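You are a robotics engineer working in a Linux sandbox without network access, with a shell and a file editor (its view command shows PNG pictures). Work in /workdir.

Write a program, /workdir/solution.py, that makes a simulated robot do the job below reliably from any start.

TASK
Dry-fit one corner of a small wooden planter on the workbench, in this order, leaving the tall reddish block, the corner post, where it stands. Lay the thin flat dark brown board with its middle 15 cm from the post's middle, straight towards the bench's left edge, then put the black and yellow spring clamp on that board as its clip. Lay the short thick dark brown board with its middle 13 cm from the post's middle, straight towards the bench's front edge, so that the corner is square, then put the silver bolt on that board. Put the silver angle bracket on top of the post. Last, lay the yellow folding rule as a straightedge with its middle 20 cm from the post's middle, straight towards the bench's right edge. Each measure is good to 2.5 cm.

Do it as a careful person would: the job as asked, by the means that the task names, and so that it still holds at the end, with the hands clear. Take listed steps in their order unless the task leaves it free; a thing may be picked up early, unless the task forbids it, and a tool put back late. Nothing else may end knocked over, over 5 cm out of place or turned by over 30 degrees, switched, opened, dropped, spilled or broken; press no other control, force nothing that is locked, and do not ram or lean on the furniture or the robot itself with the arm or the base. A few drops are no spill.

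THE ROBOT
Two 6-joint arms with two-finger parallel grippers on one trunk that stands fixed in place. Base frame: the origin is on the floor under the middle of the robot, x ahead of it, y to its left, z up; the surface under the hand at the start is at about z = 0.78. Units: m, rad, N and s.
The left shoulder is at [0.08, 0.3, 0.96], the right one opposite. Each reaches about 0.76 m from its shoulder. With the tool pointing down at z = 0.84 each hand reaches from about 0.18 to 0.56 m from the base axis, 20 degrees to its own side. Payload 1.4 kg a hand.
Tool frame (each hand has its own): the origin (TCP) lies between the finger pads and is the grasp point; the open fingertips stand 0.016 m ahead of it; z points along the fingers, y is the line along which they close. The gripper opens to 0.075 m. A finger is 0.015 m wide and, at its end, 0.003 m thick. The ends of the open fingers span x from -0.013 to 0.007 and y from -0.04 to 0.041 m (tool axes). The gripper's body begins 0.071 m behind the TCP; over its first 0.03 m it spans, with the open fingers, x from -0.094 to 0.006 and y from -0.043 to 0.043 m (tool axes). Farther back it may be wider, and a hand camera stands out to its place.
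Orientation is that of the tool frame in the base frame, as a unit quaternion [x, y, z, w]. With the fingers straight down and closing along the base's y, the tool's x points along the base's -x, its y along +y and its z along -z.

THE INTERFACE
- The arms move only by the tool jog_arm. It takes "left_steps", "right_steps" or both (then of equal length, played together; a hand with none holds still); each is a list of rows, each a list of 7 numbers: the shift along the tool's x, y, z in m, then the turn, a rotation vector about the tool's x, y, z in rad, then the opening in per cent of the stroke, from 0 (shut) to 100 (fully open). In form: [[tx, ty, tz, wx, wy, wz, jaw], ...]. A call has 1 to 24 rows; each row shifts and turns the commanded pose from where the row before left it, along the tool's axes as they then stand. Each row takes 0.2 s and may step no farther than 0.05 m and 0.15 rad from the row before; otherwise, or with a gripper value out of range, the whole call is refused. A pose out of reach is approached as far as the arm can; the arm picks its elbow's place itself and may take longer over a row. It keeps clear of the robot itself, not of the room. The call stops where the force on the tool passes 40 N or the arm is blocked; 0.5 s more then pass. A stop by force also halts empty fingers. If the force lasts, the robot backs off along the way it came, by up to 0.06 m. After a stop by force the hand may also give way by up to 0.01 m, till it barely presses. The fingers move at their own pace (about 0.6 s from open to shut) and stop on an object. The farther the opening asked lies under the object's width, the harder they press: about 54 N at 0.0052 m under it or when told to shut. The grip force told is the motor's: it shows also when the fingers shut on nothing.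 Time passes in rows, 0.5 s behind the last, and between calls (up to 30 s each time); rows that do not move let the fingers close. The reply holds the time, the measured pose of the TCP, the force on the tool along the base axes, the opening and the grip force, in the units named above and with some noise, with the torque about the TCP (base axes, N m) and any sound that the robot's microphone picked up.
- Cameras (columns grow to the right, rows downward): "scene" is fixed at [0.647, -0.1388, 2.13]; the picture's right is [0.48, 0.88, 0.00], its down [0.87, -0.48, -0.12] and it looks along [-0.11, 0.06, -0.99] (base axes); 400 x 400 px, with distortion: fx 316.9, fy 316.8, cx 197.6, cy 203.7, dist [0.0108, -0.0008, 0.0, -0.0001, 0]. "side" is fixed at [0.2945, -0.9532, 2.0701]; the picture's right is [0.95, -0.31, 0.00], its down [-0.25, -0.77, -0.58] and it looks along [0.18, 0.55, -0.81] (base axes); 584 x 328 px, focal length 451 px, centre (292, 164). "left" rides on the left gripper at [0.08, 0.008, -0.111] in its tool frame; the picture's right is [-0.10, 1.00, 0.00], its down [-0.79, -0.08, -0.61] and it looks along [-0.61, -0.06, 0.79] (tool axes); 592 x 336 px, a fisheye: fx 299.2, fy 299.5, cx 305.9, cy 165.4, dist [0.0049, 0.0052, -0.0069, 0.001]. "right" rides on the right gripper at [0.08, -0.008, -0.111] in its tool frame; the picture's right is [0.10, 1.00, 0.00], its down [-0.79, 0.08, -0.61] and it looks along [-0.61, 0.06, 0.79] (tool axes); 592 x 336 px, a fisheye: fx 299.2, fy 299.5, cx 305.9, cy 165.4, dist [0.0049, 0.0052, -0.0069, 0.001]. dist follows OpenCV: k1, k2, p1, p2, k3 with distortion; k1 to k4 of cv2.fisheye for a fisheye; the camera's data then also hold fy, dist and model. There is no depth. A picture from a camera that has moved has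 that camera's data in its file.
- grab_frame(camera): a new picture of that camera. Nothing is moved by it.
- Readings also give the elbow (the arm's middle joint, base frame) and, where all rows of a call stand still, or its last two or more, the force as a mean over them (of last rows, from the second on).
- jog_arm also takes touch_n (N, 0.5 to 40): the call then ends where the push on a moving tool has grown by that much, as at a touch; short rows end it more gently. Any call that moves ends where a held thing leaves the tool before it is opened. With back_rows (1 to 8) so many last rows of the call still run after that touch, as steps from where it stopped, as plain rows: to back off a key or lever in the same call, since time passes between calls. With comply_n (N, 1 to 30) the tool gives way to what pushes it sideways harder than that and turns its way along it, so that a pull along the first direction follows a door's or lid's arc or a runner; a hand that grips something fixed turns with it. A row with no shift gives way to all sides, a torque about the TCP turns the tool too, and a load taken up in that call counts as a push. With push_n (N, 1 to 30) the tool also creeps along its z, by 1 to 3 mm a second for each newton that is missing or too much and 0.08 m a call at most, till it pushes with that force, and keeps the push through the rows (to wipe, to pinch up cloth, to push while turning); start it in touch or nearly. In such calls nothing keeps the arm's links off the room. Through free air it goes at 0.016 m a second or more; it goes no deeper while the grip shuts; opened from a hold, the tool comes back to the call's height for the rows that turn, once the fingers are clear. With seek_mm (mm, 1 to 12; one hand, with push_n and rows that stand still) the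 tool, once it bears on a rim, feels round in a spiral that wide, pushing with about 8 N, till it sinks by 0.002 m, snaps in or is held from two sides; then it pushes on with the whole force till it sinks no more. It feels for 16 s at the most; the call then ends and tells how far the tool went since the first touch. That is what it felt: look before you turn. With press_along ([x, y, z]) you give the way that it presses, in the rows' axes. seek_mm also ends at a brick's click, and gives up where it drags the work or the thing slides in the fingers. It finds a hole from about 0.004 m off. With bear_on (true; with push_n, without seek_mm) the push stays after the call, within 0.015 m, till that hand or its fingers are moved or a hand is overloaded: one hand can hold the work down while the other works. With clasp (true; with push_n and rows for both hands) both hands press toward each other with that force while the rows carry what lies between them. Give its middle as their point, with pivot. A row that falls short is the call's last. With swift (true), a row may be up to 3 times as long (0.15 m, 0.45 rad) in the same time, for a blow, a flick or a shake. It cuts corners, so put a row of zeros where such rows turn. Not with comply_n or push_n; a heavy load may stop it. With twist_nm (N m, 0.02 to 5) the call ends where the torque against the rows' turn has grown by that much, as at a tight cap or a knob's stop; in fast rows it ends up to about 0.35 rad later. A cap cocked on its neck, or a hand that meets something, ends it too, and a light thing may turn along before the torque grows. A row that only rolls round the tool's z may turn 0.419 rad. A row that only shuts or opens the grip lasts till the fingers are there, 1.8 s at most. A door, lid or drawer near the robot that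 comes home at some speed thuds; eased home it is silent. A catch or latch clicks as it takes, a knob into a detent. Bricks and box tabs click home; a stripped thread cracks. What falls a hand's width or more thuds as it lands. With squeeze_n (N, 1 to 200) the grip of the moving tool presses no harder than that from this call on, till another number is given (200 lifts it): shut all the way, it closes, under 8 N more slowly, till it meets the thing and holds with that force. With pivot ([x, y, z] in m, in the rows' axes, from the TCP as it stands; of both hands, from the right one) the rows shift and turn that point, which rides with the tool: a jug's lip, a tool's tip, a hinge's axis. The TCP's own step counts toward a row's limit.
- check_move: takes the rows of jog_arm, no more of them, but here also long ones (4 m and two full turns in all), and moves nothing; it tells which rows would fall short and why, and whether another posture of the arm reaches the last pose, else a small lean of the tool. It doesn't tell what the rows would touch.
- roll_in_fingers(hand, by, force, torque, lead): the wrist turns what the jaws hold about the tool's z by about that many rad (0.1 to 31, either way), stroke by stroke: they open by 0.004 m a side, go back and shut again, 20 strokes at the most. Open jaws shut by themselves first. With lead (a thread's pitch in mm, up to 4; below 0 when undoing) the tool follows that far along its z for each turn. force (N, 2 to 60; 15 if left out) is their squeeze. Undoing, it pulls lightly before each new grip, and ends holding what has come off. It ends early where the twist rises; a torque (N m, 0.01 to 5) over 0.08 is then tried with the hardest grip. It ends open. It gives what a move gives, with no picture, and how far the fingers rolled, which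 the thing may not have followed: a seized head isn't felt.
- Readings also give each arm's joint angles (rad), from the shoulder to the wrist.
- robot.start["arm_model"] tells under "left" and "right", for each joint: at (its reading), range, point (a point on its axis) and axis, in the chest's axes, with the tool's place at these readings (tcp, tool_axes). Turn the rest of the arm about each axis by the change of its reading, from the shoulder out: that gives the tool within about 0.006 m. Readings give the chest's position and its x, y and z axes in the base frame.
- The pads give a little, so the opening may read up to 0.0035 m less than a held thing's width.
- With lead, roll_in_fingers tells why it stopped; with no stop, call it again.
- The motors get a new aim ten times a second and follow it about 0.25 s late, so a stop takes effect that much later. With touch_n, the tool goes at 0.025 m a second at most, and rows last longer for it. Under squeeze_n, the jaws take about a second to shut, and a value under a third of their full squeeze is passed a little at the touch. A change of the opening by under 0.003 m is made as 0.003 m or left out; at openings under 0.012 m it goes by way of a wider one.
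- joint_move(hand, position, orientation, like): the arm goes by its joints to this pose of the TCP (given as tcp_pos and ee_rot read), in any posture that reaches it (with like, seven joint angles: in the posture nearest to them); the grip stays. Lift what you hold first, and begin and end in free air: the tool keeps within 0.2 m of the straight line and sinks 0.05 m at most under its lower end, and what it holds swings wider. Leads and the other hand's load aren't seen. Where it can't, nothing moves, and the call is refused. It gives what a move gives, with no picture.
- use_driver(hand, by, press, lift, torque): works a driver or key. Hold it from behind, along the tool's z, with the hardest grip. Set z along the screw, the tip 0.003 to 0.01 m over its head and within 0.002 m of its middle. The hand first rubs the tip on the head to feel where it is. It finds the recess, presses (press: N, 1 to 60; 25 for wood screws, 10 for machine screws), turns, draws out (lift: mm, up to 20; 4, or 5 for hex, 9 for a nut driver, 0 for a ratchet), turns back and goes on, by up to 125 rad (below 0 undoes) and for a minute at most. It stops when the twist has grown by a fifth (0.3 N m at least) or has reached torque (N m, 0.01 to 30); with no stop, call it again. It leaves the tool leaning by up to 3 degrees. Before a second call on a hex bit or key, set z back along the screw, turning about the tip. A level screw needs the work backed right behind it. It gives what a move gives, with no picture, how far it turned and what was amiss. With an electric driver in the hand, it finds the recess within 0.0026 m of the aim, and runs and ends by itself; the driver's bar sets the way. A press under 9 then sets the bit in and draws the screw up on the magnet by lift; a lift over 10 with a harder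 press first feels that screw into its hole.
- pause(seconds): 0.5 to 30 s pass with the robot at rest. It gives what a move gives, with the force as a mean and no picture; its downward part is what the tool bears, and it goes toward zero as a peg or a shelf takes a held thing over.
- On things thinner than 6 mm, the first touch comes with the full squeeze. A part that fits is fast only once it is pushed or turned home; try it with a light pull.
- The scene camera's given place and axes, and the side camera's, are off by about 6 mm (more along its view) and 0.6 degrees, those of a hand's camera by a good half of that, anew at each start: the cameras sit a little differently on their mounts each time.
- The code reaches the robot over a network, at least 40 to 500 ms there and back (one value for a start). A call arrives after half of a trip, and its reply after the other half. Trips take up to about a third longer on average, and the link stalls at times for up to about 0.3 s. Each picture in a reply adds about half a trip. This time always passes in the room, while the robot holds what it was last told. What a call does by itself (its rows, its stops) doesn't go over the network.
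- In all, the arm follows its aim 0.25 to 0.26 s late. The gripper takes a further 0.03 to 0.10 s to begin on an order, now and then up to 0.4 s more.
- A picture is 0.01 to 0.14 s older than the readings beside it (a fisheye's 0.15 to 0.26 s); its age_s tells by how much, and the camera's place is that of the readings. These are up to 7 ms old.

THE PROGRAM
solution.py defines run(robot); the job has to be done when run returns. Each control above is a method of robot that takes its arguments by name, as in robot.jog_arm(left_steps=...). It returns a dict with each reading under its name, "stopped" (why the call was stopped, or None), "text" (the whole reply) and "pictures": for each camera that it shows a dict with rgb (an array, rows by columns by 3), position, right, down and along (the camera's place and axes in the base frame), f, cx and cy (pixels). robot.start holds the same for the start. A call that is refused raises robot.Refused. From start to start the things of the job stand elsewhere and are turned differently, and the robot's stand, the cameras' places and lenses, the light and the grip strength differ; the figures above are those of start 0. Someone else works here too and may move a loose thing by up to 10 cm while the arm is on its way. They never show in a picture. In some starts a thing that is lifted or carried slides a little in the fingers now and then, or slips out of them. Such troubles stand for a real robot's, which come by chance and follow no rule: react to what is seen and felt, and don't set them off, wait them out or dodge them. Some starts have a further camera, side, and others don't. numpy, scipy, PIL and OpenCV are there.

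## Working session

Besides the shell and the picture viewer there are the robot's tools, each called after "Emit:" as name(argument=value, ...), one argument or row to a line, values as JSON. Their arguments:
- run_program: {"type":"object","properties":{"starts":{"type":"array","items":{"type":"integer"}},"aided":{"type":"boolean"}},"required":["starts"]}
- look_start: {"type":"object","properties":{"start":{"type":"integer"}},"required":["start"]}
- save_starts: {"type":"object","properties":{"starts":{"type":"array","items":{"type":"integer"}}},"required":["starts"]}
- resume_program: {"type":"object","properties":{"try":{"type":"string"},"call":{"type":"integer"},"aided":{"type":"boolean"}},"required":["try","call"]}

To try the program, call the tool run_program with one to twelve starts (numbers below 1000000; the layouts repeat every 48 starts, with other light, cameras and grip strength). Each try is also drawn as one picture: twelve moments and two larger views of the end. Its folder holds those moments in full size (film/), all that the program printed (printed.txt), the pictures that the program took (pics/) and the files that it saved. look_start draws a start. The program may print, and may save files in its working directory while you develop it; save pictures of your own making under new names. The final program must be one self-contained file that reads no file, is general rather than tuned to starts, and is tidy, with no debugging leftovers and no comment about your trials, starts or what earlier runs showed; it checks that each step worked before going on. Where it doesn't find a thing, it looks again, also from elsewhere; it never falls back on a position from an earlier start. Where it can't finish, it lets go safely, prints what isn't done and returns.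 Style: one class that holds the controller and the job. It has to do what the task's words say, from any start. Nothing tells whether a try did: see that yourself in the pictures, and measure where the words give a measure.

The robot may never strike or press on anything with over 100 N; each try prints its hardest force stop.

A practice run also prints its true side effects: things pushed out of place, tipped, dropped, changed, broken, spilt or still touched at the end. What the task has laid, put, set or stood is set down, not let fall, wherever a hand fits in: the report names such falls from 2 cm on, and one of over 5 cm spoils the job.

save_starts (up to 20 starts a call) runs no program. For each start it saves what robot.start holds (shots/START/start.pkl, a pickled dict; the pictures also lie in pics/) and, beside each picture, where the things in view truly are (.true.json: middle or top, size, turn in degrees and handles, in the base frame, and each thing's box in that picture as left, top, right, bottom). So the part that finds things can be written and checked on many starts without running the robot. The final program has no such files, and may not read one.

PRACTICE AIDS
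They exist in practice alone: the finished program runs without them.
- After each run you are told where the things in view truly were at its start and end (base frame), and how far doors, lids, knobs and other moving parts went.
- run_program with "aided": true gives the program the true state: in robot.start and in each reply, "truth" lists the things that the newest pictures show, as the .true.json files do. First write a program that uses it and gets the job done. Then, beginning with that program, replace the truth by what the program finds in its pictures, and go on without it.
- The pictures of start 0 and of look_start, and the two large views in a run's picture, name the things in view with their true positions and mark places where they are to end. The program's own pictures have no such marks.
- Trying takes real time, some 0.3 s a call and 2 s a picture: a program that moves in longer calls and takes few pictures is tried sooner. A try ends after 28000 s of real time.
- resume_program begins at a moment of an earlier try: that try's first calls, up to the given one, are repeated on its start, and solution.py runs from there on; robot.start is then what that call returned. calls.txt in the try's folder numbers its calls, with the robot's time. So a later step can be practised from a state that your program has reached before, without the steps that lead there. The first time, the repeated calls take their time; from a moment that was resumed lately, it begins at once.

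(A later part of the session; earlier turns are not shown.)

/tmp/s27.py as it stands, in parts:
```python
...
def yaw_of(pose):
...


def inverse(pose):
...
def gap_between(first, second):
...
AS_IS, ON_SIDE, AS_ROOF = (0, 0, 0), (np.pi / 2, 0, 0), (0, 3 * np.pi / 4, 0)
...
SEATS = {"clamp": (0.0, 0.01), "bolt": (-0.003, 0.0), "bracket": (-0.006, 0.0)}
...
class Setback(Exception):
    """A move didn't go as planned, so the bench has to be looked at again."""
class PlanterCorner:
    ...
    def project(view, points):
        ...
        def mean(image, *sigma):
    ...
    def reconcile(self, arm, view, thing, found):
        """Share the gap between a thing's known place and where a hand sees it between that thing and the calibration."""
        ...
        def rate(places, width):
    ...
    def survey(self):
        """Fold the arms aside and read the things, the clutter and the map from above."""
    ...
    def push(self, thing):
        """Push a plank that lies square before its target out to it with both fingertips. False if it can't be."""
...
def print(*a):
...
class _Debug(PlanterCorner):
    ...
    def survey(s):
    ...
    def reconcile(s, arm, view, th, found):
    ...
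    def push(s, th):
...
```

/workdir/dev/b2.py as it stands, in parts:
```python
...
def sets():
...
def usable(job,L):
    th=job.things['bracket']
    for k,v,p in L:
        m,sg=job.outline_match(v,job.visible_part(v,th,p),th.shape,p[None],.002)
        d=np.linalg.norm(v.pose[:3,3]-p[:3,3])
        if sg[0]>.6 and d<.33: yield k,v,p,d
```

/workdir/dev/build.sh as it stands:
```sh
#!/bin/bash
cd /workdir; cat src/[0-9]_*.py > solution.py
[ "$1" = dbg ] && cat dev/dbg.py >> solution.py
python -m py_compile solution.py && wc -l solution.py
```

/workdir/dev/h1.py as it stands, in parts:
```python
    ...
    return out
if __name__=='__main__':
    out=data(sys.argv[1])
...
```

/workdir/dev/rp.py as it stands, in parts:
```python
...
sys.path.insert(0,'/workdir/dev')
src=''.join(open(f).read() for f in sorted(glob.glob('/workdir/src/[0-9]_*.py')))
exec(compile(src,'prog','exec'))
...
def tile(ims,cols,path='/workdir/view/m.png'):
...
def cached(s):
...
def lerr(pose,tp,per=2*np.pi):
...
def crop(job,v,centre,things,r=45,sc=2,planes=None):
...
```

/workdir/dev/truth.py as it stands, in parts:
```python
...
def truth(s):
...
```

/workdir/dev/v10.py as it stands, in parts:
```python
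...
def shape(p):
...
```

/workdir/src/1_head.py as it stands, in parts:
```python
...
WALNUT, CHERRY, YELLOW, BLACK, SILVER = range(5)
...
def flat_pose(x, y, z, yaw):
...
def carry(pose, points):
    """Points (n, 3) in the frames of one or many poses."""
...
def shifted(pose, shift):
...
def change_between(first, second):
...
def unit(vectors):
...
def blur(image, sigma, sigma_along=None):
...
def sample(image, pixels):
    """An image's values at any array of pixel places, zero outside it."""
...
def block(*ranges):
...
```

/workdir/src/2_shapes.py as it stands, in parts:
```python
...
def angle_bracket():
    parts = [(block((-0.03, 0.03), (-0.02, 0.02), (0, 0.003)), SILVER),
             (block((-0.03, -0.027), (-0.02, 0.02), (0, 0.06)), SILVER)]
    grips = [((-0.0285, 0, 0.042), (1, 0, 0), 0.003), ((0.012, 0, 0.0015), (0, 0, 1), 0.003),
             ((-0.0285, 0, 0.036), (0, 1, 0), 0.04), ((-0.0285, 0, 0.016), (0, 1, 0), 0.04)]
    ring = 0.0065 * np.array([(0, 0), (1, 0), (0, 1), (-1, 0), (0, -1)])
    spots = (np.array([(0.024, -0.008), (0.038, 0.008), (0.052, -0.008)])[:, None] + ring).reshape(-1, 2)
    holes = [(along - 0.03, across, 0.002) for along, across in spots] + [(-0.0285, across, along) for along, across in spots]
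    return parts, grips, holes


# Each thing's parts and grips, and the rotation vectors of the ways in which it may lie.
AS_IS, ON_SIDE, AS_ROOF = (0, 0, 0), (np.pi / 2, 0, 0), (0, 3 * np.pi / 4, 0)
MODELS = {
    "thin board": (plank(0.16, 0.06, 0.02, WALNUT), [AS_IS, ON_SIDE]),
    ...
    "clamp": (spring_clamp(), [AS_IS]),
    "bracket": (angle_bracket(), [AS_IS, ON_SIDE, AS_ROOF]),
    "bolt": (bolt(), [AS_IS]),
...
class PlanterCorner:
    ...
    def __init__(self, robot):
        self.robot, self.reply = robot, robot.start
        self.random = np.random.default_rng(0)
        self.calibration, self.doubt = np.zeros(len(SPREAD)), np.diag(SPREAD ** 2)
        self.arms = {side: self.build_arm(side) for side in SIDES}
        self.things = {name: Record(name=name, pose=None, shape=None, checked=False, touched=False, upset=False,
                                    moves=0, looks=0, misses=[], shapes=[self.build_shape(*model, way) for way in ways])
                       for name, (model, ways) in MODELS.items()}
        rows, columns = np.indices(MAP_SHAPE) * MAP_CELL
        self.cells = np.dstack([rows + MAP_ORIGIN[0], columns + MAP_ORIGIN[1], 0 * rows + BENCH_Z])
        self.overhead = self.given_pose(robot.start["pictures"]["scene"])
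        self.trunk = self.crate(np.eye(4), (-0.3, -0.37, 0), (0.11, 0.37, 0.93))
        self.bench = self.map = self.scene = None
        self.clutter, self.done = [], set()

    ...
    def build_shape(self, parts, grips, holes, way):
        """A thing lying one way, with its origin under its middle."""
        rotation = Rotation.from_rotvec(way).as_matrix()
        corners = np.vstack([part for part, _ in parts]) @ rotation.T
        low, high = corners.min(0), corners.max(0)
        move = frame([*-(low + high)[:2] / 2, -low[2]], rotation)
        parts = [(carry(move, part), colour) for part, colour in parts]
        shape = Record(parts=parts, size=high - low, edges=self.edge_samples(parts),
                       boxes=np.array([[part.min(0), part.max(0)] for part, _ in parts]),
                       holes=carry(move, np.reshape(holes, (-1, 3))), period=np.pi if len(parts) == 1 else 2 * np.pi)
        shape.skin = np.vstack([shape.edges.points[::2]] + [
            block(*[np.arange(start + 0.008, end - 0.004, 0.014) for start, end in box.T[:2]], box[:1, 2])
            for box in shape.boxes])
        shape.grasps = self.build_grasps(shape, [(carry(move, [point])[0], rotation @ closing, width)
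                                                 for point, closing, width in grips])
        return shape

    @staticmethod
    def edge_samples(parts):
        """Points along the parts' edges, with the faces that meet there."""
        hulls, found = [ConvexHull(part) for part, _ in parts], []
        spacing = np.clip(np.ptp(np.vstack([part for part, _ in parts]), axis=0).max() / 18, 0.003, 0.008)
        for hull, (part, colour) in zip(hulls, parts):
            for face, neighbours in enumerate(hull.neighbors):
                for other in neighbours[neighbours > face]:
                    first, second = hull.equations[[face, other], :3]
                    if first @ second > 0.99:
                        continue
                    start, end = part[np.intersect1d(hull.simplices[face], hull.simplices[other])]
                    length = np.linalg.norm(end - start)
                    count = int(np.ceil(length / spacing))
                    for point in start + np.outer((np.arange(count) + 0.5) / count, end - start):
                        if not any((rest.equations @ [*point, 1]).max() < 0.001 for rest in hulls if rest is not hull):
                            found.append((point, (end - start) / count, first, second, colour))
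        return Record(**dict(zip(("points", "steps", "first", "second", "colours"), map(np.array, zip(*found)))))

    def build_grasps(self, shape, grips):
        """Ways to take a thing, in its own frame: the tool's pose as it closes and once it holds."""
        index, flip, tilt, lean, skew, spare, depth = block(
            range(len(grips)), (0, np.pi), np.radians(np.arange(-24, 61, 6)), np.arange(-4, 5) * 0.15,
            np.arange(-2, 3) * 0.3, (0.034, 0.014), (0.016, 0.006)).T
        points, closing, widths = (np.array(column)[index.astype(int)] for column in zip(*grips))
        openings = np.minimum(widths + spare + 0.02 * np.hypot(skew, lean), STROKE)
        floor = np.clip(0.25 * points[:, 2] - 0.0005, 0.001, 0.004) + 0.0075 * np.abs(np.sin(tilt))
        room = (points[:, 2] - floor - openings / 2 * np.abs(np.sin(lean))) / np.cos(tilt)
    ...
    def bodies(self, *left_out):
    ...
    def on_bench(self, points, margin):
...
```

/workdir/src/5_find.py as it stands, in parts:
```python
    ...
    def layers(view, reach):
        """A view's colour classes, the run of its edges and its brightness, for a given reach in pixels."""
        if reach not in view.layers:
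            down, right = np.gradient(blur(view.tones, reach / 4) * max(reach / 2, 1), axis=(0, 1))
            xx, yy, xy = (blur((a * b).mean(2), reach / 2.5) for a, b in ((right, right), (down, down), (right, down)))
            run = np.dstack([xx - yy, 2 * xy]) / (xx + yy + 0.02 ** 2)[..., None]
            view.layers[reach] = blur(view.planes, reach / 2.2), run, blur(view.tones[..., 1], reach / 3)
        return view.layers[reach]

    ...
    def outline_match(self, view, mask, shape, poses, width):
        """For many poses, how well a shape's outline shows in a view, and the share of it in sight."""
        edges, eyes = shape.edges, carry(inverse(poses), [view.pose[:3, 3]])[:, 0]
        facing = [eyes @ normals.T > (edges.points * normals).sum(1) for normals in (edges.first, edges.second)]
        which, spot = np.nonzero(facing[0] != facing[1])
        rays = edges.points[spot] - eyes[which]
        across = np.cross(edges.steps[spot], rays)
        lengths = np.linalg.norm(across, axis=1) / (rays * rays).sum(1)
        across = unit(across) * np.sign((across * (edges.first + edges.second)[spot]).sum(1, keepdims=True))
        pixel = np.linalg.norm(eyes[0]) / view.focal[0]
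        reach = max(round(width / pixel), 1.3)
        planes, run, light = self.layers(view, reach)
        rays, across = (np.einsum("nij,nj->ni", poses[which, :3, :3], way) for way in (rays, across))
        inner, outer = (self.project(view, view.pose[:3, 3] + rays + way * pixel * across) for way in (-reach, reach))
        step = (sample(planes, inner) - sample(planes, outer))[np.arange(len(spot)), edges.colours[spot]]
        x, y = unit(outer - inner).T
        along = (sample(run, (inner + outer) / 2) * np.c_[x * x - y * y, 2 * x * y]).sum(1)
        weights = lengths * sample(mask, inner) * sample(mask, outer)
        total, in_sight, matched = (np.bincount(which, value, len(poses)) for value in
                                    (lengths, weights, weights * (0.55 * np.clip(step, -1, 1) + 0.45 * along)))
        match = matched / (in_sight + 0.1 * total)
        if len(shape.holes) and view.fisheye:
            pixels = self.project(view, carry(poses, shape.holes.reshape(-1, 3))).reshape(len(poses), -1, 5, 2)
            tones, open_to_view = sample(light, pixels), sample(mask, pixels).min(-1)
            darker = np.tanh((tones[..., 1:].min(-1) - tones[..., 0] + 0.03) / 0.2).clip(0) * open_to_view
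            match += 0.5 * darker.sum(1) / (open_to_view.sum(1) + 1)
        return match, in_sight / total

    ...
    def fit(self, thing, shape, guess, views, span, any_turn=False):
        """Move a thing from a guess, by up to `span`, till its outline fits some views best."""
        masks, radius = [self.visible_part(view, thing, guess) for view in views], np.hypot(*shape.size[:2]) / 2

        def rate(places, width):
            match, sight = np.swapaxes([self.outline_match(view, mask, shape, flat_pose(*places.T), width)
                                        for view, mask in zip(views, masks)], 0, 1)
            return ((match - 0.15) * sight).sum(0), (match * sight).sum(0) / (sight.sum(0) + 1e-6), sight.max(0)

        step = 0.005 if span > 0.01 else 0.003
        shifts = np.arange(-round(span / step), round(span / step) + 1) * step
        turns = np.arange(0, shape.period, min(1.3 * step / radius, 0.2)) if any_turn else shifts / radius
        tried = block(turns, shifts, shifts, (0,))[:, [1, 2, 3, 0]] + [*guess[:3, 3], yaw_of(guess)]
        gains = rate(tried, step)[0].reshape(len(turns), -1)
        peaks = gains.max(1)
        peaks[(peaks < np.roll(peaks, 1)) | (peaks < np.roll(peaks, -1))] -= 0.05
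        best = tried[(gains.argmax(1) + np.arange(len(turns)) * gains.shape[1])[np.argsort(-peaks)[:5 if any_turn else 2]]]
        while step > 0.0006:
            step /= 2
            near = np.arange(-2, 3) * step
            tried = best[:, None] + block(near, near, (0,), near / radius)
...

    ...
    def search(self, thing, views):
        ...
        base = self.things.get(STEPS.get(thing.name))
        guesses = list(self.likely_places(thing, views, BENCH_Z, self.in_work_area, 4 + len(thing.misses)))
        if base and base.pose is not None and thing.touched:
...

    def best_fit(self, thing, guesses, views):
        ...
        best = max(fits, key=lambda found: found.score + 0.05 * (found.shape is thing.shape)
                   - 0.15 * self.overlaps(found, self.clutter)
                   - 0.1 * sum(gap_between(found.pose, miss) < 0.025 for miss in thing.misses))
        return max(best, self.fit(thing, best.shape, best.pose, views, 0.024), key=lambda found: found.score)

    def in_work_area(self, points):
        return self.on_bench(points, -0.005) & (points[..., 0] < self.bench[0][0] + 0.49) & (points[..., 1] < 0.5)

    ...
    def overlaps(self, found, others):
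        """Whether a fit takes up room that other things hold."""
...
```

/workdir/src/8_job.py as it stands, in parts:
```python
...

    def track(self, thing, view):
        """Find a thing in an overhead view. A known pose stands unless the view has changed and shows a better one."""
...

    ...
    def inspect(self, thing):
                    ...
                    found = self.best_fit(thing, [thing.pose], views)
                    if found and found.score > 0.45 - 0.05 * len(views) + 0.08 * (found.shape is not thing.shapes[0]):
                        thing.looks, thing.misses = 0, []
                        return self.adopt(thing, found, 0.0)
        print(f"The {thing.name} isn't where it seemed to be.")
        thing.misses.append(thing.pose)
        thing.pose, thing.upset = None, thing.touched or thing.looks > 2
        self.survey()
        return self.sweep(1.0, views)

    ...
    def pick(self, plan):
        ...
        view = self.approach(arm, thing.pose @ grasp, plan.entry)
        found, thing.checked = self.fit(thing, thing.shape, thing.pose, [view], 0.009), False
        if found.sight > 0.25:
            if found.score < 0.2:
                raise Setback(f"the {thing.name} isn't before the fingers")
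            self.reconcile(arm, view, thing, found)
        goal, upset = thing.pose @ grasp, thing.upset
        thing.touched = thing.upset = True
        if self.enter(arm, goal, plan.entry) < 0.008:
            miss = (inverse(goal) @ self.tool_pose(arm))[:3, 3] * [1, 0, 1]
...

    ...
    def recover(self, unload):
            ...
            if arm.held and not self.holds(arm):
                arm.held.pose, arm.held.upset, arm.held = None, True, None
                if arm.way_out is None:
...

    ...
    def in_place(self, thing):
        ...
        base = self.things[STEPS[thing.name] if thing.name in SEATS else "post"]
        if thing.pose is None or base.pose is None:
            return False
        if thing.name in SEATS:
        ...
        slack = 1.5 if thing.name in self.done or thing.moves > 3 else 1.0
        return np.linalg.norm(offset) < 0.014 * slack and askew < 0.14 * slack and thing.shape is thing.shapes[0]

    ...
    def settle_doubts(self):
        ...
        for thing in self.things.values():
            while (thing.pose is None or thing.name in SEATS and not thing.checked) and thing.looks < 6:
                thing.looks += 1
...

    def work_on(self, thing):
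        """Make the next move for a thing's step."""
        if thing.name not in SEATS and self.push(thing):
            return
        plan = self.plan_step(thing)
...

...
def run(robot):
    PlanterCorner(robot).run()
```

View /workdir/view/m.png

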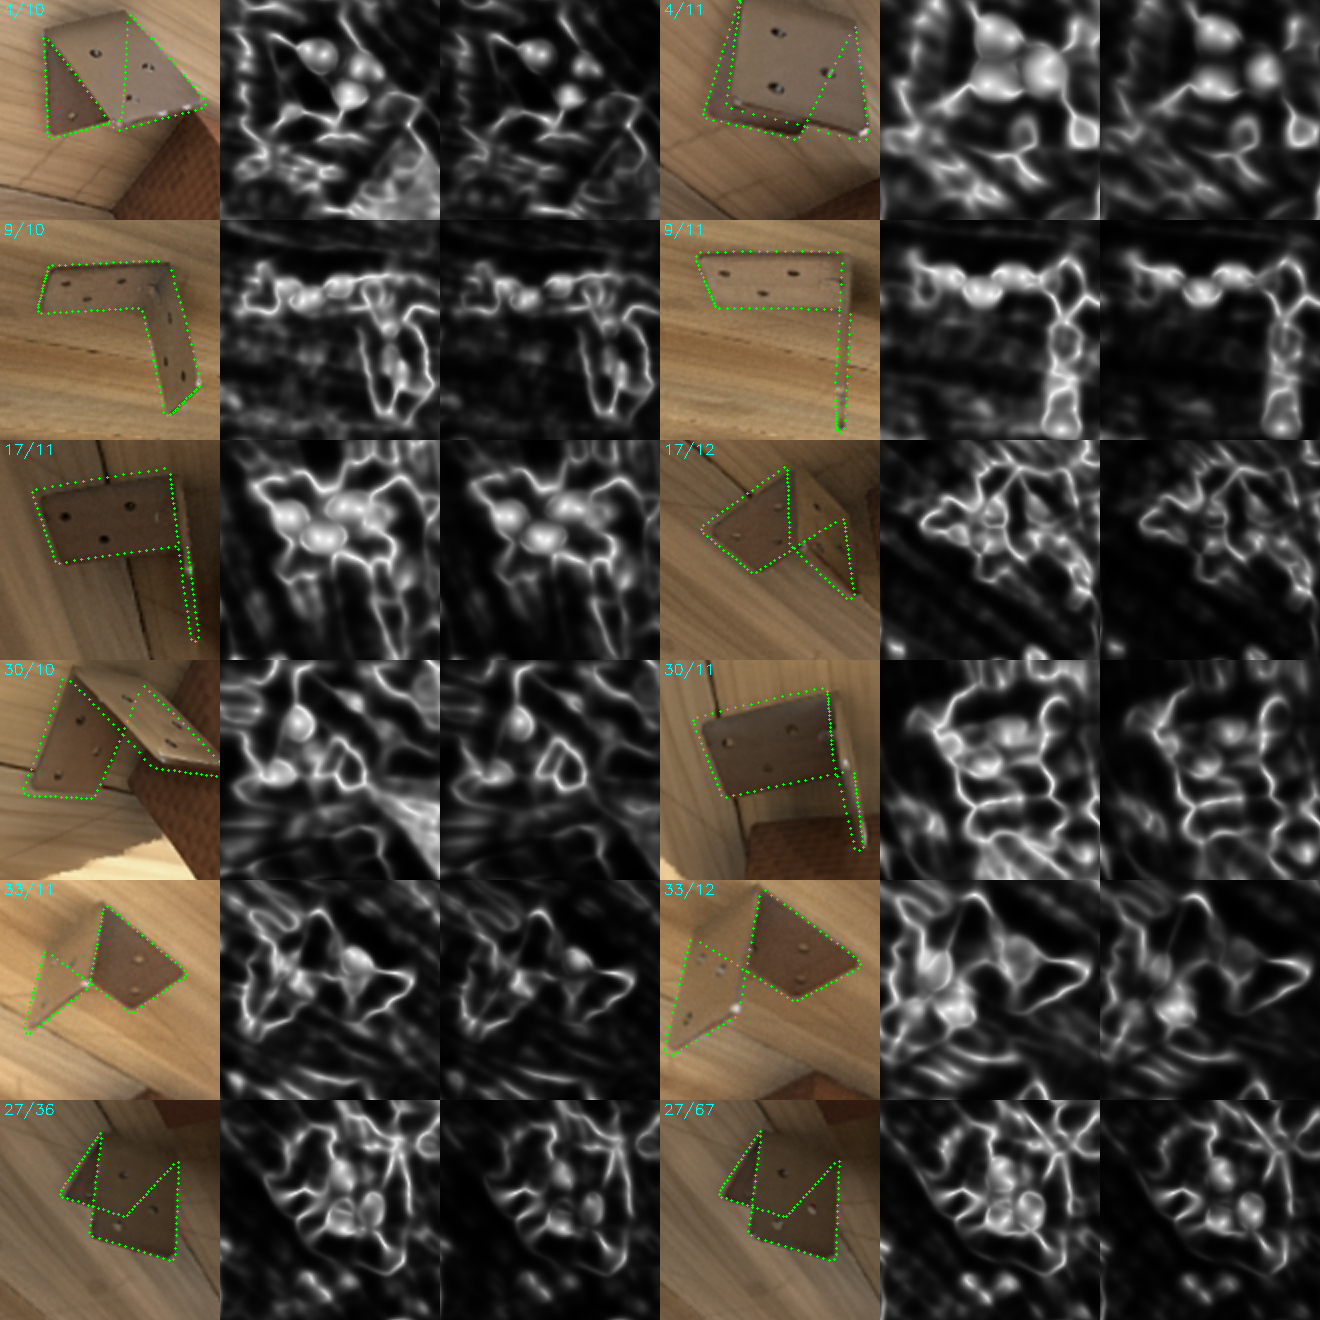

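```bash
cd /workdir; cp -r src /tmp/src_before_bracket; cat > dev/b4.py <<'E'
from b2 import *
import rp, time
def evaluate(tag, only=None):
    rng=np.random.default_rng(0); TT=[];FF=[];bad=0;t0=time.time()
    for s,job,L in sets():
        if only and s not in only: continue
        th=job.things['bracket']
        for k,v,p,d in list(usable(job,L))[:3]:
            g=shifted(p,[*rng.uniform(-.012,.012,2),0])@flat_pose(0,0,0,rng.uniform(0,6))
            f=job.fit(th,th.shape,g,[v],.024,True)
            e=change_between(f.pose,p); ok=np.hypot(*e[:2])<.007 and abs(e[5])<.15
            if not ok: bad+=1; print('   miss',s,k,lerr(f.pose,p),'%.2f'%f.score)
            TT.append(f.score if ok else job.fit(th,th.shape,p,[v],.006).score)
            n=0
            for a in rng.permutation(8)*np.pi/4:
                q=shifted(p,[.1*np.cos(a),.1*np.sin(a),0])
                if not job.on_bench(q[:3,3],.03): continue
                g=job.fit(th,th.shape,q,[v],.024,True)
                if g.sight>.5 and not job.overlaps(g,job.bodies('bracket')): FF.append(g.score); n+=1
                if n==2: break
    print(tag,'true',np.percentile(TT,[0,5,15,50]).round(2),'false',np.percentile(FF,[50,85,95,100]).round(2),'misses',bad,'of',len(TT),'%.0fs'%(time.time()-t0))
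if __name__=='__main__': evaluate('now')
E
cd dev; OMP_NUM_THREADS=1 python b4.py > /tmp/b4_old.txt 2>&1 &
sleep 3; cd /workdir; python - <<'E'
def sub(f, a, b):
    s=open(f).read(); assert s.count(a)==1, (f, a, s.count(a)); open(f,'w').write(s.replace(a,b))
sub('src/1_head.py','''    parts = [(block((-0.03, 0.03), (-0.02, 0.02), (0, 0.003)), SILVER),''','''    parts = [(block((-0.027, 0.03), (-0.02, 0.02), (0, 0.003)), SILVER),''')
sub('src/1_head.py','''    ring = 0.0065 * np.array([(0, 0), (1, 0), (0, 1), (-1, 0), (0, -1)])
''','''    ring = 0.007 * np.array([(0, 0)] + [(np.cos(angle), np.sin(angle)) for angle in np.arange(0.5, 6) * np.pi / 3])
''')
sub('src/1_head.py','''# Each thing's parts and grips''','''# The directions for which it is worked out what a thing hides of itself.
SIGHT_LINES = unit(block(np.arange(-5.9, 6.2), np.arange(-5.8, 6.3), (2.1, 4.7, 11.3)))

# Each thing's parts and grips''')
sub('src/2_shapes.py','''                       holes=carry(move, np.reshape(holes, (-1, 3))), period=np.pi if len(parts) == 1 else 2 * np.pi)
''','''                       holes=carry(move, np.reshape(holes, (-1, 7, 3))), period=np.pi if len(parts) == 1 else 2 * np.pi)
        shape.edges_shown, shape.holes_shown = (self.unhidden(parts, points) for points in (shape.edges.points, shape.holes[:, 0]))
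''')
sub('src/2_shapes.py','''    def build_grasps(self''','''    @staticmethod
    def unhidden(parts, points):
        """For each sight line, which of some points none of the parts hides."""
        shown = True
        for part, _ in parts:
            planes = ConvexHull(part).equations
            rates = (SIGHT_LINES @ planes[:, :3].T)[:, None]
            crossings = -(points @ planes[:, :3].T + planes[:, 3] + 0.0005) / rates
            shown &= np.where(rates > 0, crossings, np.inf).min(2) < np.where(rates < 0, crossings, 0).max(2).clip(0.004)
        return shown

    def build_grasps(self''')
sub('src/5_find.py','''        which, spot = np.nonzero(facing[0] != facing[1])
''','''        lines = ((eyes - shape.size * [0, 0, 0.5]) @ SIGHT_LINES.T).argmax(1)
        which, spot = np.nonzero((facing[0] != facing[1]) & shape.edges_shown[lines])
''')
sub('src/5_find.py','''            pixels = self.project(view, carry(poses, shape.holes.reshape(-1, 3))).reshape(len(poses), -1, 5, 2)
            tones, open_to_view = sample(light, pixels), sample(mask, pixels).min(-1)
            darker = np.tanh((tones[..., 1:].min(-1) - tones[..., 0] + 0.03) / 0.2).clip(0) * open_to_view
            match += 0.5 * darker.sum(1) / (open_to_view.sum(1) + 1)
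''','''            pixels = self.project(view, carry(poses, shape.holes.reshape(-1, 3))).reshape(len(poses), -1, 7, 2)
            detail, shown = sample(details, pixels), sample(mask, pixels).min(-1) * shape.holes_shown[lines]
            match += 0.5 * (np.tanh(detail[..., 0] - detail[..., 1:].mean(-1)) * shown).sum(1) / (shown.sum(1) + 1)
''')
sub('src/5_find.py','planes, run, light = self','planes, run, details = self')
sub('src/5_find.py','''            view.layers[reach] = blur(view.planes, reach / 2.2), run, blur(view.tones[..., 1], reach / 3)
''','''            details = blur((view.tones[..., 1] - blur(view.tones[..., 1], 2.0)) ** 2, reach / 2)
            view.layers[reach] = blur(view.planes, reach / 2.2), run, np.log(details + 0.015 ** 2) / 2
''')
sub('src/5_find.py','the run of its edges and its brightness','the run of its edges and its wealth of detail')
E
cd dev; OMP_NUM_THREADS=1 python b4.py; wait; cat /tmp/b4_old.txt
```

```text
   miss 22 10    8   -5   -2 0.71
   miss 22 11    8   -4   -2 0.90
   miss 22 12    7   -4    1 1.01
   miss 27 36   -2   10   21 0.27
   miss 27 67   -3   10   22 0.25
now true [0.22 0.29 0.46 0.63] false [0.23 0.31 0.36 0.39] misses 5 of 40 52s
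   miss 22 10    8   -5   -2 0.71
   miss 22 11    8   -4   -2 0.90
   miss 22 12    7   -4    1 1.01
   miss 27 36   -2   10   21 0.27
   miss 27 67   -3   10   22 0.25
now true [0.22 0.29 0.46 0.63] false [0.23 0.31 0.36 0.39] misses 5 of 40 52sTraceback (most recent call last):
  File "<stdin>", line 3, in <module>
  File "<stdin>", line 2, in sub
AssertionError: ('src/1_head.py', '    parts = [(block((-0.03, 0.03), (-0.02, 0.02), (0, 0.003)), SILVER),', 0)
```

```bash
cd /workdir; cat > dev/ed.py <<'E'
import glob
def files(): return sorted(glob.glob('/workdir/src/[0-9]_*.py'))
def sub(a, b):
    hits=[f for f in files() for _ in range(open(f).read().count(a))]
    assert len(hits)==1, (a, hits)
    s=open(hits[0]).read(); open(hits[0],'w').write(s.replace(a,b))
def between(a, b, new):
    f,=[f for f in files() if a in open(f).read()]
    s=open(f).read(); i=s.index(a); j=s.index(b,i+1) if b else len(s); open(f,'w').write(s[:i]+new+s[j:])
E
PYTHONPATH=dev python - <<'E'
from ed import *
sub('''    parts = [(block((-0.03, 0.03), (-0.02, 0.02), (0, 0.003)), SILVER),''','''    parts = [(block((-0.027, 0.03), (-0.02, 0.02), (0, 0.003)), SILVER),''')
sub('''    ring = 0.0065 * np.array([(0, 0), (1, 0), (0, 1), (-1, 0), (0, -1)])
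''','''    ring = 0.007 * np.array([(0, 0)] + [(np.cos(angle), np.sin(angle)) for angle in np.arange(0.5, 6) * np.pi / 3])
''')
sub('''# Each thing's parts and grips''','''# The directions for which it is worked out what a thing hides of itself.
SIGHT_LINES = unit(block(np.arange(-5.9, 6.2), np.arange(-5.8, 6.3), (2.1, 4.7, 11.3)))

# Each thing's parts and grips''')
sub('''                       holes=carry(move, np.reshape(holes, (-1, 3))), period=np.pi if len(parts) == 1 else 2 * np.pi)
''','''                       holes=carry(move, np.reshape(holes, (-1, 7, 3))), period=np.pi if len(parts) == 1 else 2 * np.pi)
        shape.edges_shown, shape.holes_shown = (self.unhidden(parts, points) for points in (shape.edges.points, shape.holes[:, 0]))
''')
sub('''    def build_grasps(self''','''    @staticmethod
    def unhidden(parts, points):
        """For each sight line, which of some points none of the parts hides."""
        shown = True
        for part, _ in parts:
            planes = ConvexHull(part).equations
            rates = (SIGHT_LINES @ planes[:, :3].T)[:, None]
            crossings = -(points @ planes[:, :3].T + planes[:, 3] + 0.0005) / rates
            shown &= np.where(rates > 0, crossings, np.inf).min(2) < np.where(rates < 0, crossings, 0).max(2).clip(0.004)
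        return shown

    def build_grasps(self''')
sub('''        which, spot = np.nonzero(facing[0] != facing[1])
''','''        lines = ((eyes - shape.size * [0, 0, 0.5]) @ SIGHT_LINES.T).argmax(1)
        which, spot = np.nonzero((facing[0] != facing[1]) & shape.edges_shown[lines])
''')
sub('''            pixels = self.project(view, carry(poses, shape.holes.reshape(-1, 3))).reshape(len(poses), -1, 5, 2)
            tones, open_to_view = sample(light, pixels), sample(mask, pixels).min(-1)
            darker = np.tanh((tones[..., 1:].min(-1) - tones[..., 0] + 0.03) / 0.2).clip(0) * open_to_view
            match += 0.5 * darker.sum(1) / (open_to_view.sum(1) + 1)
''','''            pixels = self.project(view, carry(poses, shape.holes.reshape(-1, 3))).reshape(len(poses), -1, 7, 2)
            detail, shown = sample(details, pixels), sample(mask, pixels).min(-1) * shape.holes_shown[lines]
            match += 0.5 * (np.tanh(detail[..., 0] - detail[..., 1:].mean(-1)) * shown).sum(1) / (shown.sum(1) + 1)
''')
sub('planes, run, light = self','planes, run, details = self')
sub('''            view.layers[reach] = blur(view.planes, reach / 2.2), run, blur(view.tones[..., 1], reach / 3)
''','''            details = blur((view.tones[..., 1] - blur(view.tones[..., 1], 2.0)) ** 2, reach / 2)
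            view.layers[reach] = blur(view.planes, reach / 2.2), run, np.log(details + 0.015 ** 2) / 2
''')
sub('the run of its edges and its brightness','the run of its edges and its wealth of detail')
E
cd dev; OMP_NUM_THREADS=1 python b4.py
```

```text
   miss 22 10    7   -6   -2 0.77
   miss 22 11    6   -5   -0 1.01
   miss 22 12    6   -4    1 1.05
now true [0.49 0.51 0.66 0.76] false [0.26 0.32 0.36 0.41] misses 3 of 40 54s
```

```bash
cd /workdir/dev; cat > b5.py <<'E'
import sys, rp, b4, b2
V={
 'ringmax':[('detail[..., 1:].mean(-1)','np.sort(detail[..., 1:], -1)[..., -2]')],
 'w8':[('match += 0.5 * (np.tanh','match = 0.7 * match + 0.7 * (np.tanh')],
 'plus2':[('(shown.sum(1) + 1)','(shown.sum(1) + 2.5) * 1.3')],
 'eps':[('0.015 ** 2','0.03 ** 2')],
 'eps1':[('0.015 ** 2','0.008 ** 2')],
 'sig':[('[..., 1], 2.0))','[..., 1], 3.0))')],
}
for k in sys.argv[1:]:
    s=rp.src
    for a,b in V[k]: assert a in s; s=s.replace(a,b)
    ns={}; exec(compile(s,'v','exec'),ns)
    for m in ('outline_match','layers'): setattr(rp.PlanterCorner,m,ns['PlanterCorner'].__dict__[m])
    b4.evaluate(k)
E
export OMP_NUM_THREADS=1; (python b5.py ringmax w8 plus2 | grep -v 'miss 22' > /tmp/a1) & python b5.py eps eps1 sig | grep -v 'miss 22'; wait; cat /tmp/a1; ls
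```

```text
eps true [0.45 0.46 0.64 0.71] false [0.23 0.3  0.34 0.37] misses 3 of 40 63s
eps1 true [0.51 0.52 0.66 0.77] false [0.28 0.34 0.39 0.6 ] misses 3 of 40 49s
sig true [0.5  0.51 0.65 0.75] false [0.27 0.33 0.36 0.41] misses 3 of 40 51s
ringmax true [0.43 0.46 0.61 0.72] false [0.22 0.28 0.32 0.39] misses 3 of 40 64s
   miss 27 36   -2    6   14 0.58
w8 true [0.58 0.58 0.71 0.78] false [0.34 0.41 0.45 0.46] misses 4 of 40 48s
plus2 true [0.49 0.53 0.64 0.76] false [0.25 0.32 0.35 0.39] misses 3 of 40 52s
b0.py
b1.py
b2.py
b3.py
b4.py
b5.py
build.sh
cam.py
col1.py
collect.py
dbg.py
ed.py
explore1.py
explore2.py
explore3.py
fing.py
fit1.py
h1.py
h2.py
jl.py
kin.py
kin0.py
lag.py
logger.py
montage.py
or1.py
ov1.py
ov2.py
ov3.py
ov4.py
p1.py
p2.py
p3.py
p4.py
p5.py
park.py
r3.txt
r7.txt
reg.py
reg_7.pkl
replay.py
rp.py
sc.py
slides.py
t2.py
t3.py
truth.py
v1.py
v10.py
v11.py
v12.py
v2.py
v3.py
v4.py
v5.py
v6.py
v7.py
v8.py
v9.py
```

```bash
cd /workdir; PYTHONPATH=dev python - <<'E'
from ed import *
sub('''            match += 0.5 * (np.tanh(detail[..., 0] - detail[..., 1:].mean(-1)) * shown).sum(1) / (shown.sum(1) + 1)
''','''            plainness = np.tanh(detail[..., 0] - np.sort(detail[..., 1:])[..., -2])
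            match += 0.65 * (plainness * shown).sum(1) / (shown.sum(1) + 2.5)
''')
sub('''AS_IS, ON_SIDE, AS_ROOF = (0, 0, 0), (np.pi / 2, 0, 0), (0, 3 * np.pi / 4, 0)
''','''AS_IS, ON_SIDE, ON_OTHER_SIDE = (0, 0, 0), (np.pi / 2, 0, 0), (-np.pi / 2, 0, 0)
ON_OTHER_LEG, AS_ROOF = (np.pi / 2 ** 0.5, 0, np.pi / 2 ** 0.5), (0, 3 * np.pi / 4, 0)
''')
sub('[AS_IS, ON_SIDE, AS_ROOF]','[AS_IS, ON_OTHER_LEG, ON_SIDE, ON_OTHER_SIDE, AS_ROOF]')
sub('''touched=False, upset=False,
                                    moves=0, looks=0, misses=[], shapes=''','''touched=False, upset=False,
                                    fallen=False, moves=0, looks=0, misses=[],
                                    shapes=''')
sub('''self.in_work_area, 4 + len(thing.misses)))''','''self.in_work_area, 4 + 2 * len(thing.misses)))''')
sub('''                   - 0.15 * self.overlaps(found, self.clutter)
                   - 0.1 * sum(gap_between(found.pose, miss) < 0.025 for miss in thing.misses))
''','''                   - 0.15 * self.overlaps(found, self.clutter) - 0.05 * self.times_missed(thing, found.pose))
''')
sub('''    def in_work_area(''','''    @staticmethod
    def times_missed(thing, pose):
        """How often a thing was looked for at a place in vain."""
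        return sum(gap_between(pose, miss) < 0.025 for miss in thing.misses)

    def in_work_area(''')
sub('''                    if found and found.score > 0.45 - 0.05 * len(views) + 0.08 * (found.shape is not thing.shapes[0]):
''','''                    enough = 0.45 - 0.05 * len(views) - 0.03 * min(self.times_missed(thing, thing.pose), 2)
                    if found and found.score > enough + 0.08 * (found.shape is not thing.shape):
''')
sub('''        found, thing.checked = self.fit(thing, thing.shape, thing.pose, [view], 0.009), False
        if found.sight > 0.25:
            if found.score < 0.2:
                raise Setback(f"the {thing.name} isn't before the fingers")
            self.reconcile(arm, view, thing, found)
        goal, upset = thing.pose @ grasp, thing.upset
        thing.touched = thing.upset = True
''','''        found = self.fit(thing, thing.shape, thing.pose, [view], 0.009)
        if found.sight > 0.25:
            if found.score < (0.22 if thing.checked else 0.33):
                self.lose(thing)
                raise Setback(f"the {thing.name} isn't before the fingers")
            self.reconcile(arm, view, thing, found)
        goal, upset = thing.pose @ grasp, thing.upset
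        thing.touched, thing.upset, thing.checked = True, True, False
''')
sub('''        thing.misses.append(thing.pose)
        thing.pose, thing.upset = None, thing.touched or thing.looks > 2
        self.survey()
''','''        self.lose(thing)
        self.survey()
''')
sub('''    def track(self, thing, view):''','''    @staticmethod
    def lose(thing):
        thing.misses.append(thing.pose)
        thing.pose, thing.checked, thing.upset = None, False, thing.touched or thing.looks > 2

    def track(self, thing, view):''')
sub('''arm.held.pose, arm.held.upset, arm.held = None, True, None''','''arm.held.pose, arm.held.upset, arm.held.fallen, arm.held = None, True, True, None''')
sub('''        if thing.pose is None or base.pose is None:
            return False''','''        if thing.pose is None or base.pose is None or thing.fallen:
            return False''')
sub(''' and askew < 0.14 * slack and thing.shape is thing.shapes[0]''',''' and askew < 0.14 * slack''')
sub('''        """Make the next move for a thing's step."""
        if thing.name not in SEATS and self.push(thing):
''','''        """Make the next move for a thing's step. What has fallen is taken up again, wherever it lies."""
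        fallen, thing.fallen = thing.fallen, False
        if not fallen and thing.name not in SEATS and self.push(thing):
''')
sub("and thing.looks < 6:","and thing.looks < 8:")
E
dev/build.sh dbg; cd dev; export OMP_NUM_THREADS=1; python b4.py > /tmp/a1 & python v7.py; wait; cat /tmp/a1
```

```text
1669 solution.py
 0 | clam    3   -1    0 (0.62 0.24) 0.9s| bolt   -1    0    1 (0.62 0.10) 0.2s| brac   -0   -1    2 (1.05 0.21) 0.3s| brac   -1   -1    1 (0.92 0.18) 0.3s| brac   -1   -1    1 (0.98 0.09) 0.6s
 3 | clam    1   -1   -1 (0.55 0.18) 0.8s| bolt    2    3    0 (0.67 0.17) 0.2s| brac    3    2    1 (1.00 0.18) 0.3s| brac    1    3    1 (0.92 0.20) 0.3s| brac    1    4    1 (0.93 0.16) 0.6s
 4 | clam    1   -2   -1 (0.59 0.18) 0.7s| bolt   -1    1    1 (0.41 0.02) 0.2s| brac   -2    0    0 (0.69 0.18) 0.3s| brac   -0    1    1 (0.68 0.19) 0.3s| brac   -1    1   -0 (0.67 0.17) 0.5s
 7 | clam    1    3    1 (0.58 0.16) 0.7s| bolt   -1   -0    2 (0.65 0.01) 0.2s| brac    1    0    1 (0.97 0.25) 0.3s| brac    1    2   -1 (0.74 0.21) 0.3s| brac    1    1   -1 (0.82 0.17) 0.5s
 8 | clam    1   -2    0 (0.56 0.18) 0.8s| bolt   -1    1    2 (0.55 0.18) 0.2s| brac   -0   -1   -2 (0.83 0.17) 0.3s| brac   -1    0   -1 (0.68 0.10) 0.3s| brac   -1    0   -1 (0.75 0.07) 0.5s
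 9 | clam    3    1   -1 (0.54 0.20) 0.7s| bolt   -1    2    0 (0.68 0.19) 0.3s| brac   -0    0   -2 (0.69 0.05) 0.3s| brac   -0    2    1 (0.66 0.10) 0.3s| brac   -0    1   -0 (0.65 0.06) 0.5s
10 | clam    2   -1    0 (0.54 0.18) 0.8s| bolt    1    0    2 (0.50 0.25) 0.2s| brac    3    2   -0 (0.82 0.18) 0.3s| brac    2   -0   -0 (1.04 0.30) 0.3s| brac    2    1    0 (0.90 0.25) 0.6s
16 | clam    2   -3   -1 (0.58 0.18) 0.9s| bolt    1   -1   -0 (0.57 0.13) 0.2s| brac    0   -1   -1 (0.85 0.14) 0.3s| brac    0   -0   -2 (0.74 0.13) 0.3s| brac    0   -1   -2 (0.78 0.09) 0.5s
17 | clam    2   -4    0 (0.52 0.16) 0.8s| bolt    1   -1    3 (0.68 0.09) 0.2s| brac   -2    3    1 (0.65 0.20) 0.3s| brac   -3    3    2 (0.48 0.17) 0.3s| brac   -2    3    1 (0.56 0.15) 0.5s
22 | clam   -3   -3    0 (0.52 0.09) 0.8s| bolt   -8   -7    5 (0.47 0.21) 0.2s| brac    6   -5   -0 (0.98 0.11) 0.3s| brac    6   -4    1 (1.05 0.13) 0.3s| brac    7   -5    1 (1.01 0.07) 0.5s
25 | clam    6    1    1 (0.55 0.25) 0.8s| bolt   -2   -1   -0 (0.61 0.19) 0.2s| brac   -1   -1    1 (0.82 0.16) 0.3s| brac   12    0  -89 (0.51 0.17) 0.3s| brac   -1   -1   -0 (0.48 0.17) 0.5s
30 | clam    6   -0    1 (0.41 0.18) 0.9s| bolt   -3   -1    2 (0.46 0.30) 0.2s| brac   -2    3   -1 (0.73 0.18) 0.3s| brac   -3    1    0 (0.59 0.09) 0.3s| brac   -2    2    1 (0.64 0.10) 0.5s
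31 | clam    0    0   -1 (0.49 0.25) 0.8s| bolt   -1   -2    2 (0.66 0.08) 0.2s| brac   -1   -2    3 (0.85 0.12) 0.3s| brac   -2    2   -3 (0.66 0.38) 0.3s| brac   -1   -2    1 (0.74 0.07) 0.5s
33 | clam   -0   -2   -0 (0.65 0.24) 0.9s| bolt    0   -0    2 (0.47 0.04) 0.2s| brac   -1    1   -1 (0.48 0.11) 0.3s| brac   -2    3   -1 (0.58 0.14) 0.3s| brac   -1    1   -1 (0.52 0.11) 0.6s
35 | clam    2   -1   -1 (0.52 0.08) 0.9s| bolt   -0    1    1 (0.63 0.17) 0.2s| brac    6   -1   -1 (0.73 0.10) 0.3s| brac   -1    1    1 (0.64 0.21) 0.3s| brac   -0   -0    1 (0.54 0.12) 0.6s
   miss 22 10    7   -6   -2 0.71
   miss 22 11    6   -5   -0 0.98
   miss 22 12    6   -4    1 1.05
now true [0.43 0.48 0.63 0.73] false [0.21 0.26 0.3  0.38] misses 3 of 40 64s
```

```bash
cd /workdir/dev; cat > b6.py <<'E'
from rp import *
job,V,T,tp=cached(25); th=job.things['bracket']; v=V[12]; p=tp('bracket',v.truth['bracket']); rng=np.random.default_rng(1)
f=job.fit(th,th.shape,p,[v],.006); print(lerr(f.pose,p),f.score,f.sight); ims=[crop(job,v,p[:3,3]+[0,0,.025],[f],r=60,sc=3)]
for i in range(6):
    g=shifted(p,[*rng.uniform(-.015,.015,2),0])@flat_pose(0,0,0,rng.uniform(0,6)); f=job.fit(th,th.shape,g,[v],.024,True); print(lerr(f.pose,p),f.score,f.sight)
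    if abs(yaw_of(inverse(p)@f.pose))>.3 and len(ims)<3: ims.append(crop(job,v,p[:3,3]+[0,0,.025],[f],r=60,sc=3))
tile(ims,3)
E
OMP_NUM_THREADS=1 python b6.py
```

```text
  -1   -1   -1 0.7467470995596174 0.9955981667293912
  -1   -1   -1 0.7500385066719154 0.9904224564846377
  -1   -1   -1 0.7468019638067529 0.9964632551575815
  -1   -1   -1 0.7507651214452982 0.9893444216476684
  -1   -1   -1 0.7508042306160189 0.9904289153345303
  -1   -1   -1 0.7499865455934607 0.9919360414632081
  -1   -1   -1 0.7475753157842813 0.9936619060271628
```

View /workdir/view/m.png

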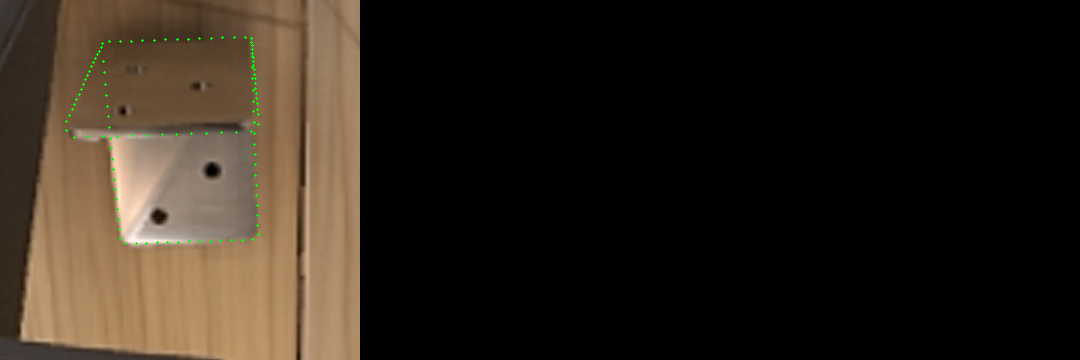

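```bash
cd /workdir/dev; cat > b7.py <<'E'
import sys, rp, b2
from b2 import *
import time
V={'base':[], 'p9':[(':5 if any_turn',':9 if any_turn')],
 'w4':[('gains = rate(tried, step)[0]','gains = rate(tried, min(step,.004))[0]')],
 'sharp':[('** 2, reach / 2)','** 2, reach / 3)')],
 'sharp9':[('** 2, reach / 2)','** 2, max(reach / 3,1))'),(':5 if any_turn',':9 if any_turn')],
}
for key in sys.argv[1:]:
    s=rp.src
    for a,b in V[key]: assert a in s; s=s.replace(a,b)
    ns={}; exec(compile(s,'v','exec'),ns)
    for m in ('outline_match','layers','fit'): setattr(rp.PlanterCorner,m,ns['PlanterCorner'].__dict__[m])
    rng=np.random.default_rng(0); n=0; bad=[]; t0=time.time()
    for st,job,L in sets():
        th=job.things['bracket']
        for k,v,p,d in list(usable(job,L))[:3]:
            ref=job.fit(th,th.shape,p,[v],.009)
            for i in range(8):
                g=shifted(p,[*rng.uniform(-.015,.015,2),0])@flat_pose(0,0,0,rng.uniform(0,6))
                f=job.fit(th,th.shape,g,[v],.024,True); e=change_between(f.pose,ref.pose); n+=1
                if np.hypot(*e[:2])>.005 or abs(e[5])>.15: bad.append('%d/%d:%.2f<%.2f'%(st,k,f.score,ref.score))
    print(key,len(bad),'of',n,'%.0fs'%(time.time()-t0),*bad)
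E
export OMP_NUM_THREADS=1; python b7.py base p9 > /tmp/a1 & python b7.py w4 sharp9; wait; cat /tmp/a1
```

```text
w4 0 of 320 102s
sharp9 0 of 320 110s
base 1 of 320 101s 25/12:0.51<0.75
p9 1 of 320 109s 25/12:0.51<0.75
```

```bash
cd /workdir; PYTHONPATH=dev python - <<'E'
from ed import *
sub('gains = rate(tried, step)[0]','gains = rate(tried, 0.8 * step)[0]')
E
dev/build.sh dbg
```

```text
1669 solution.py
```

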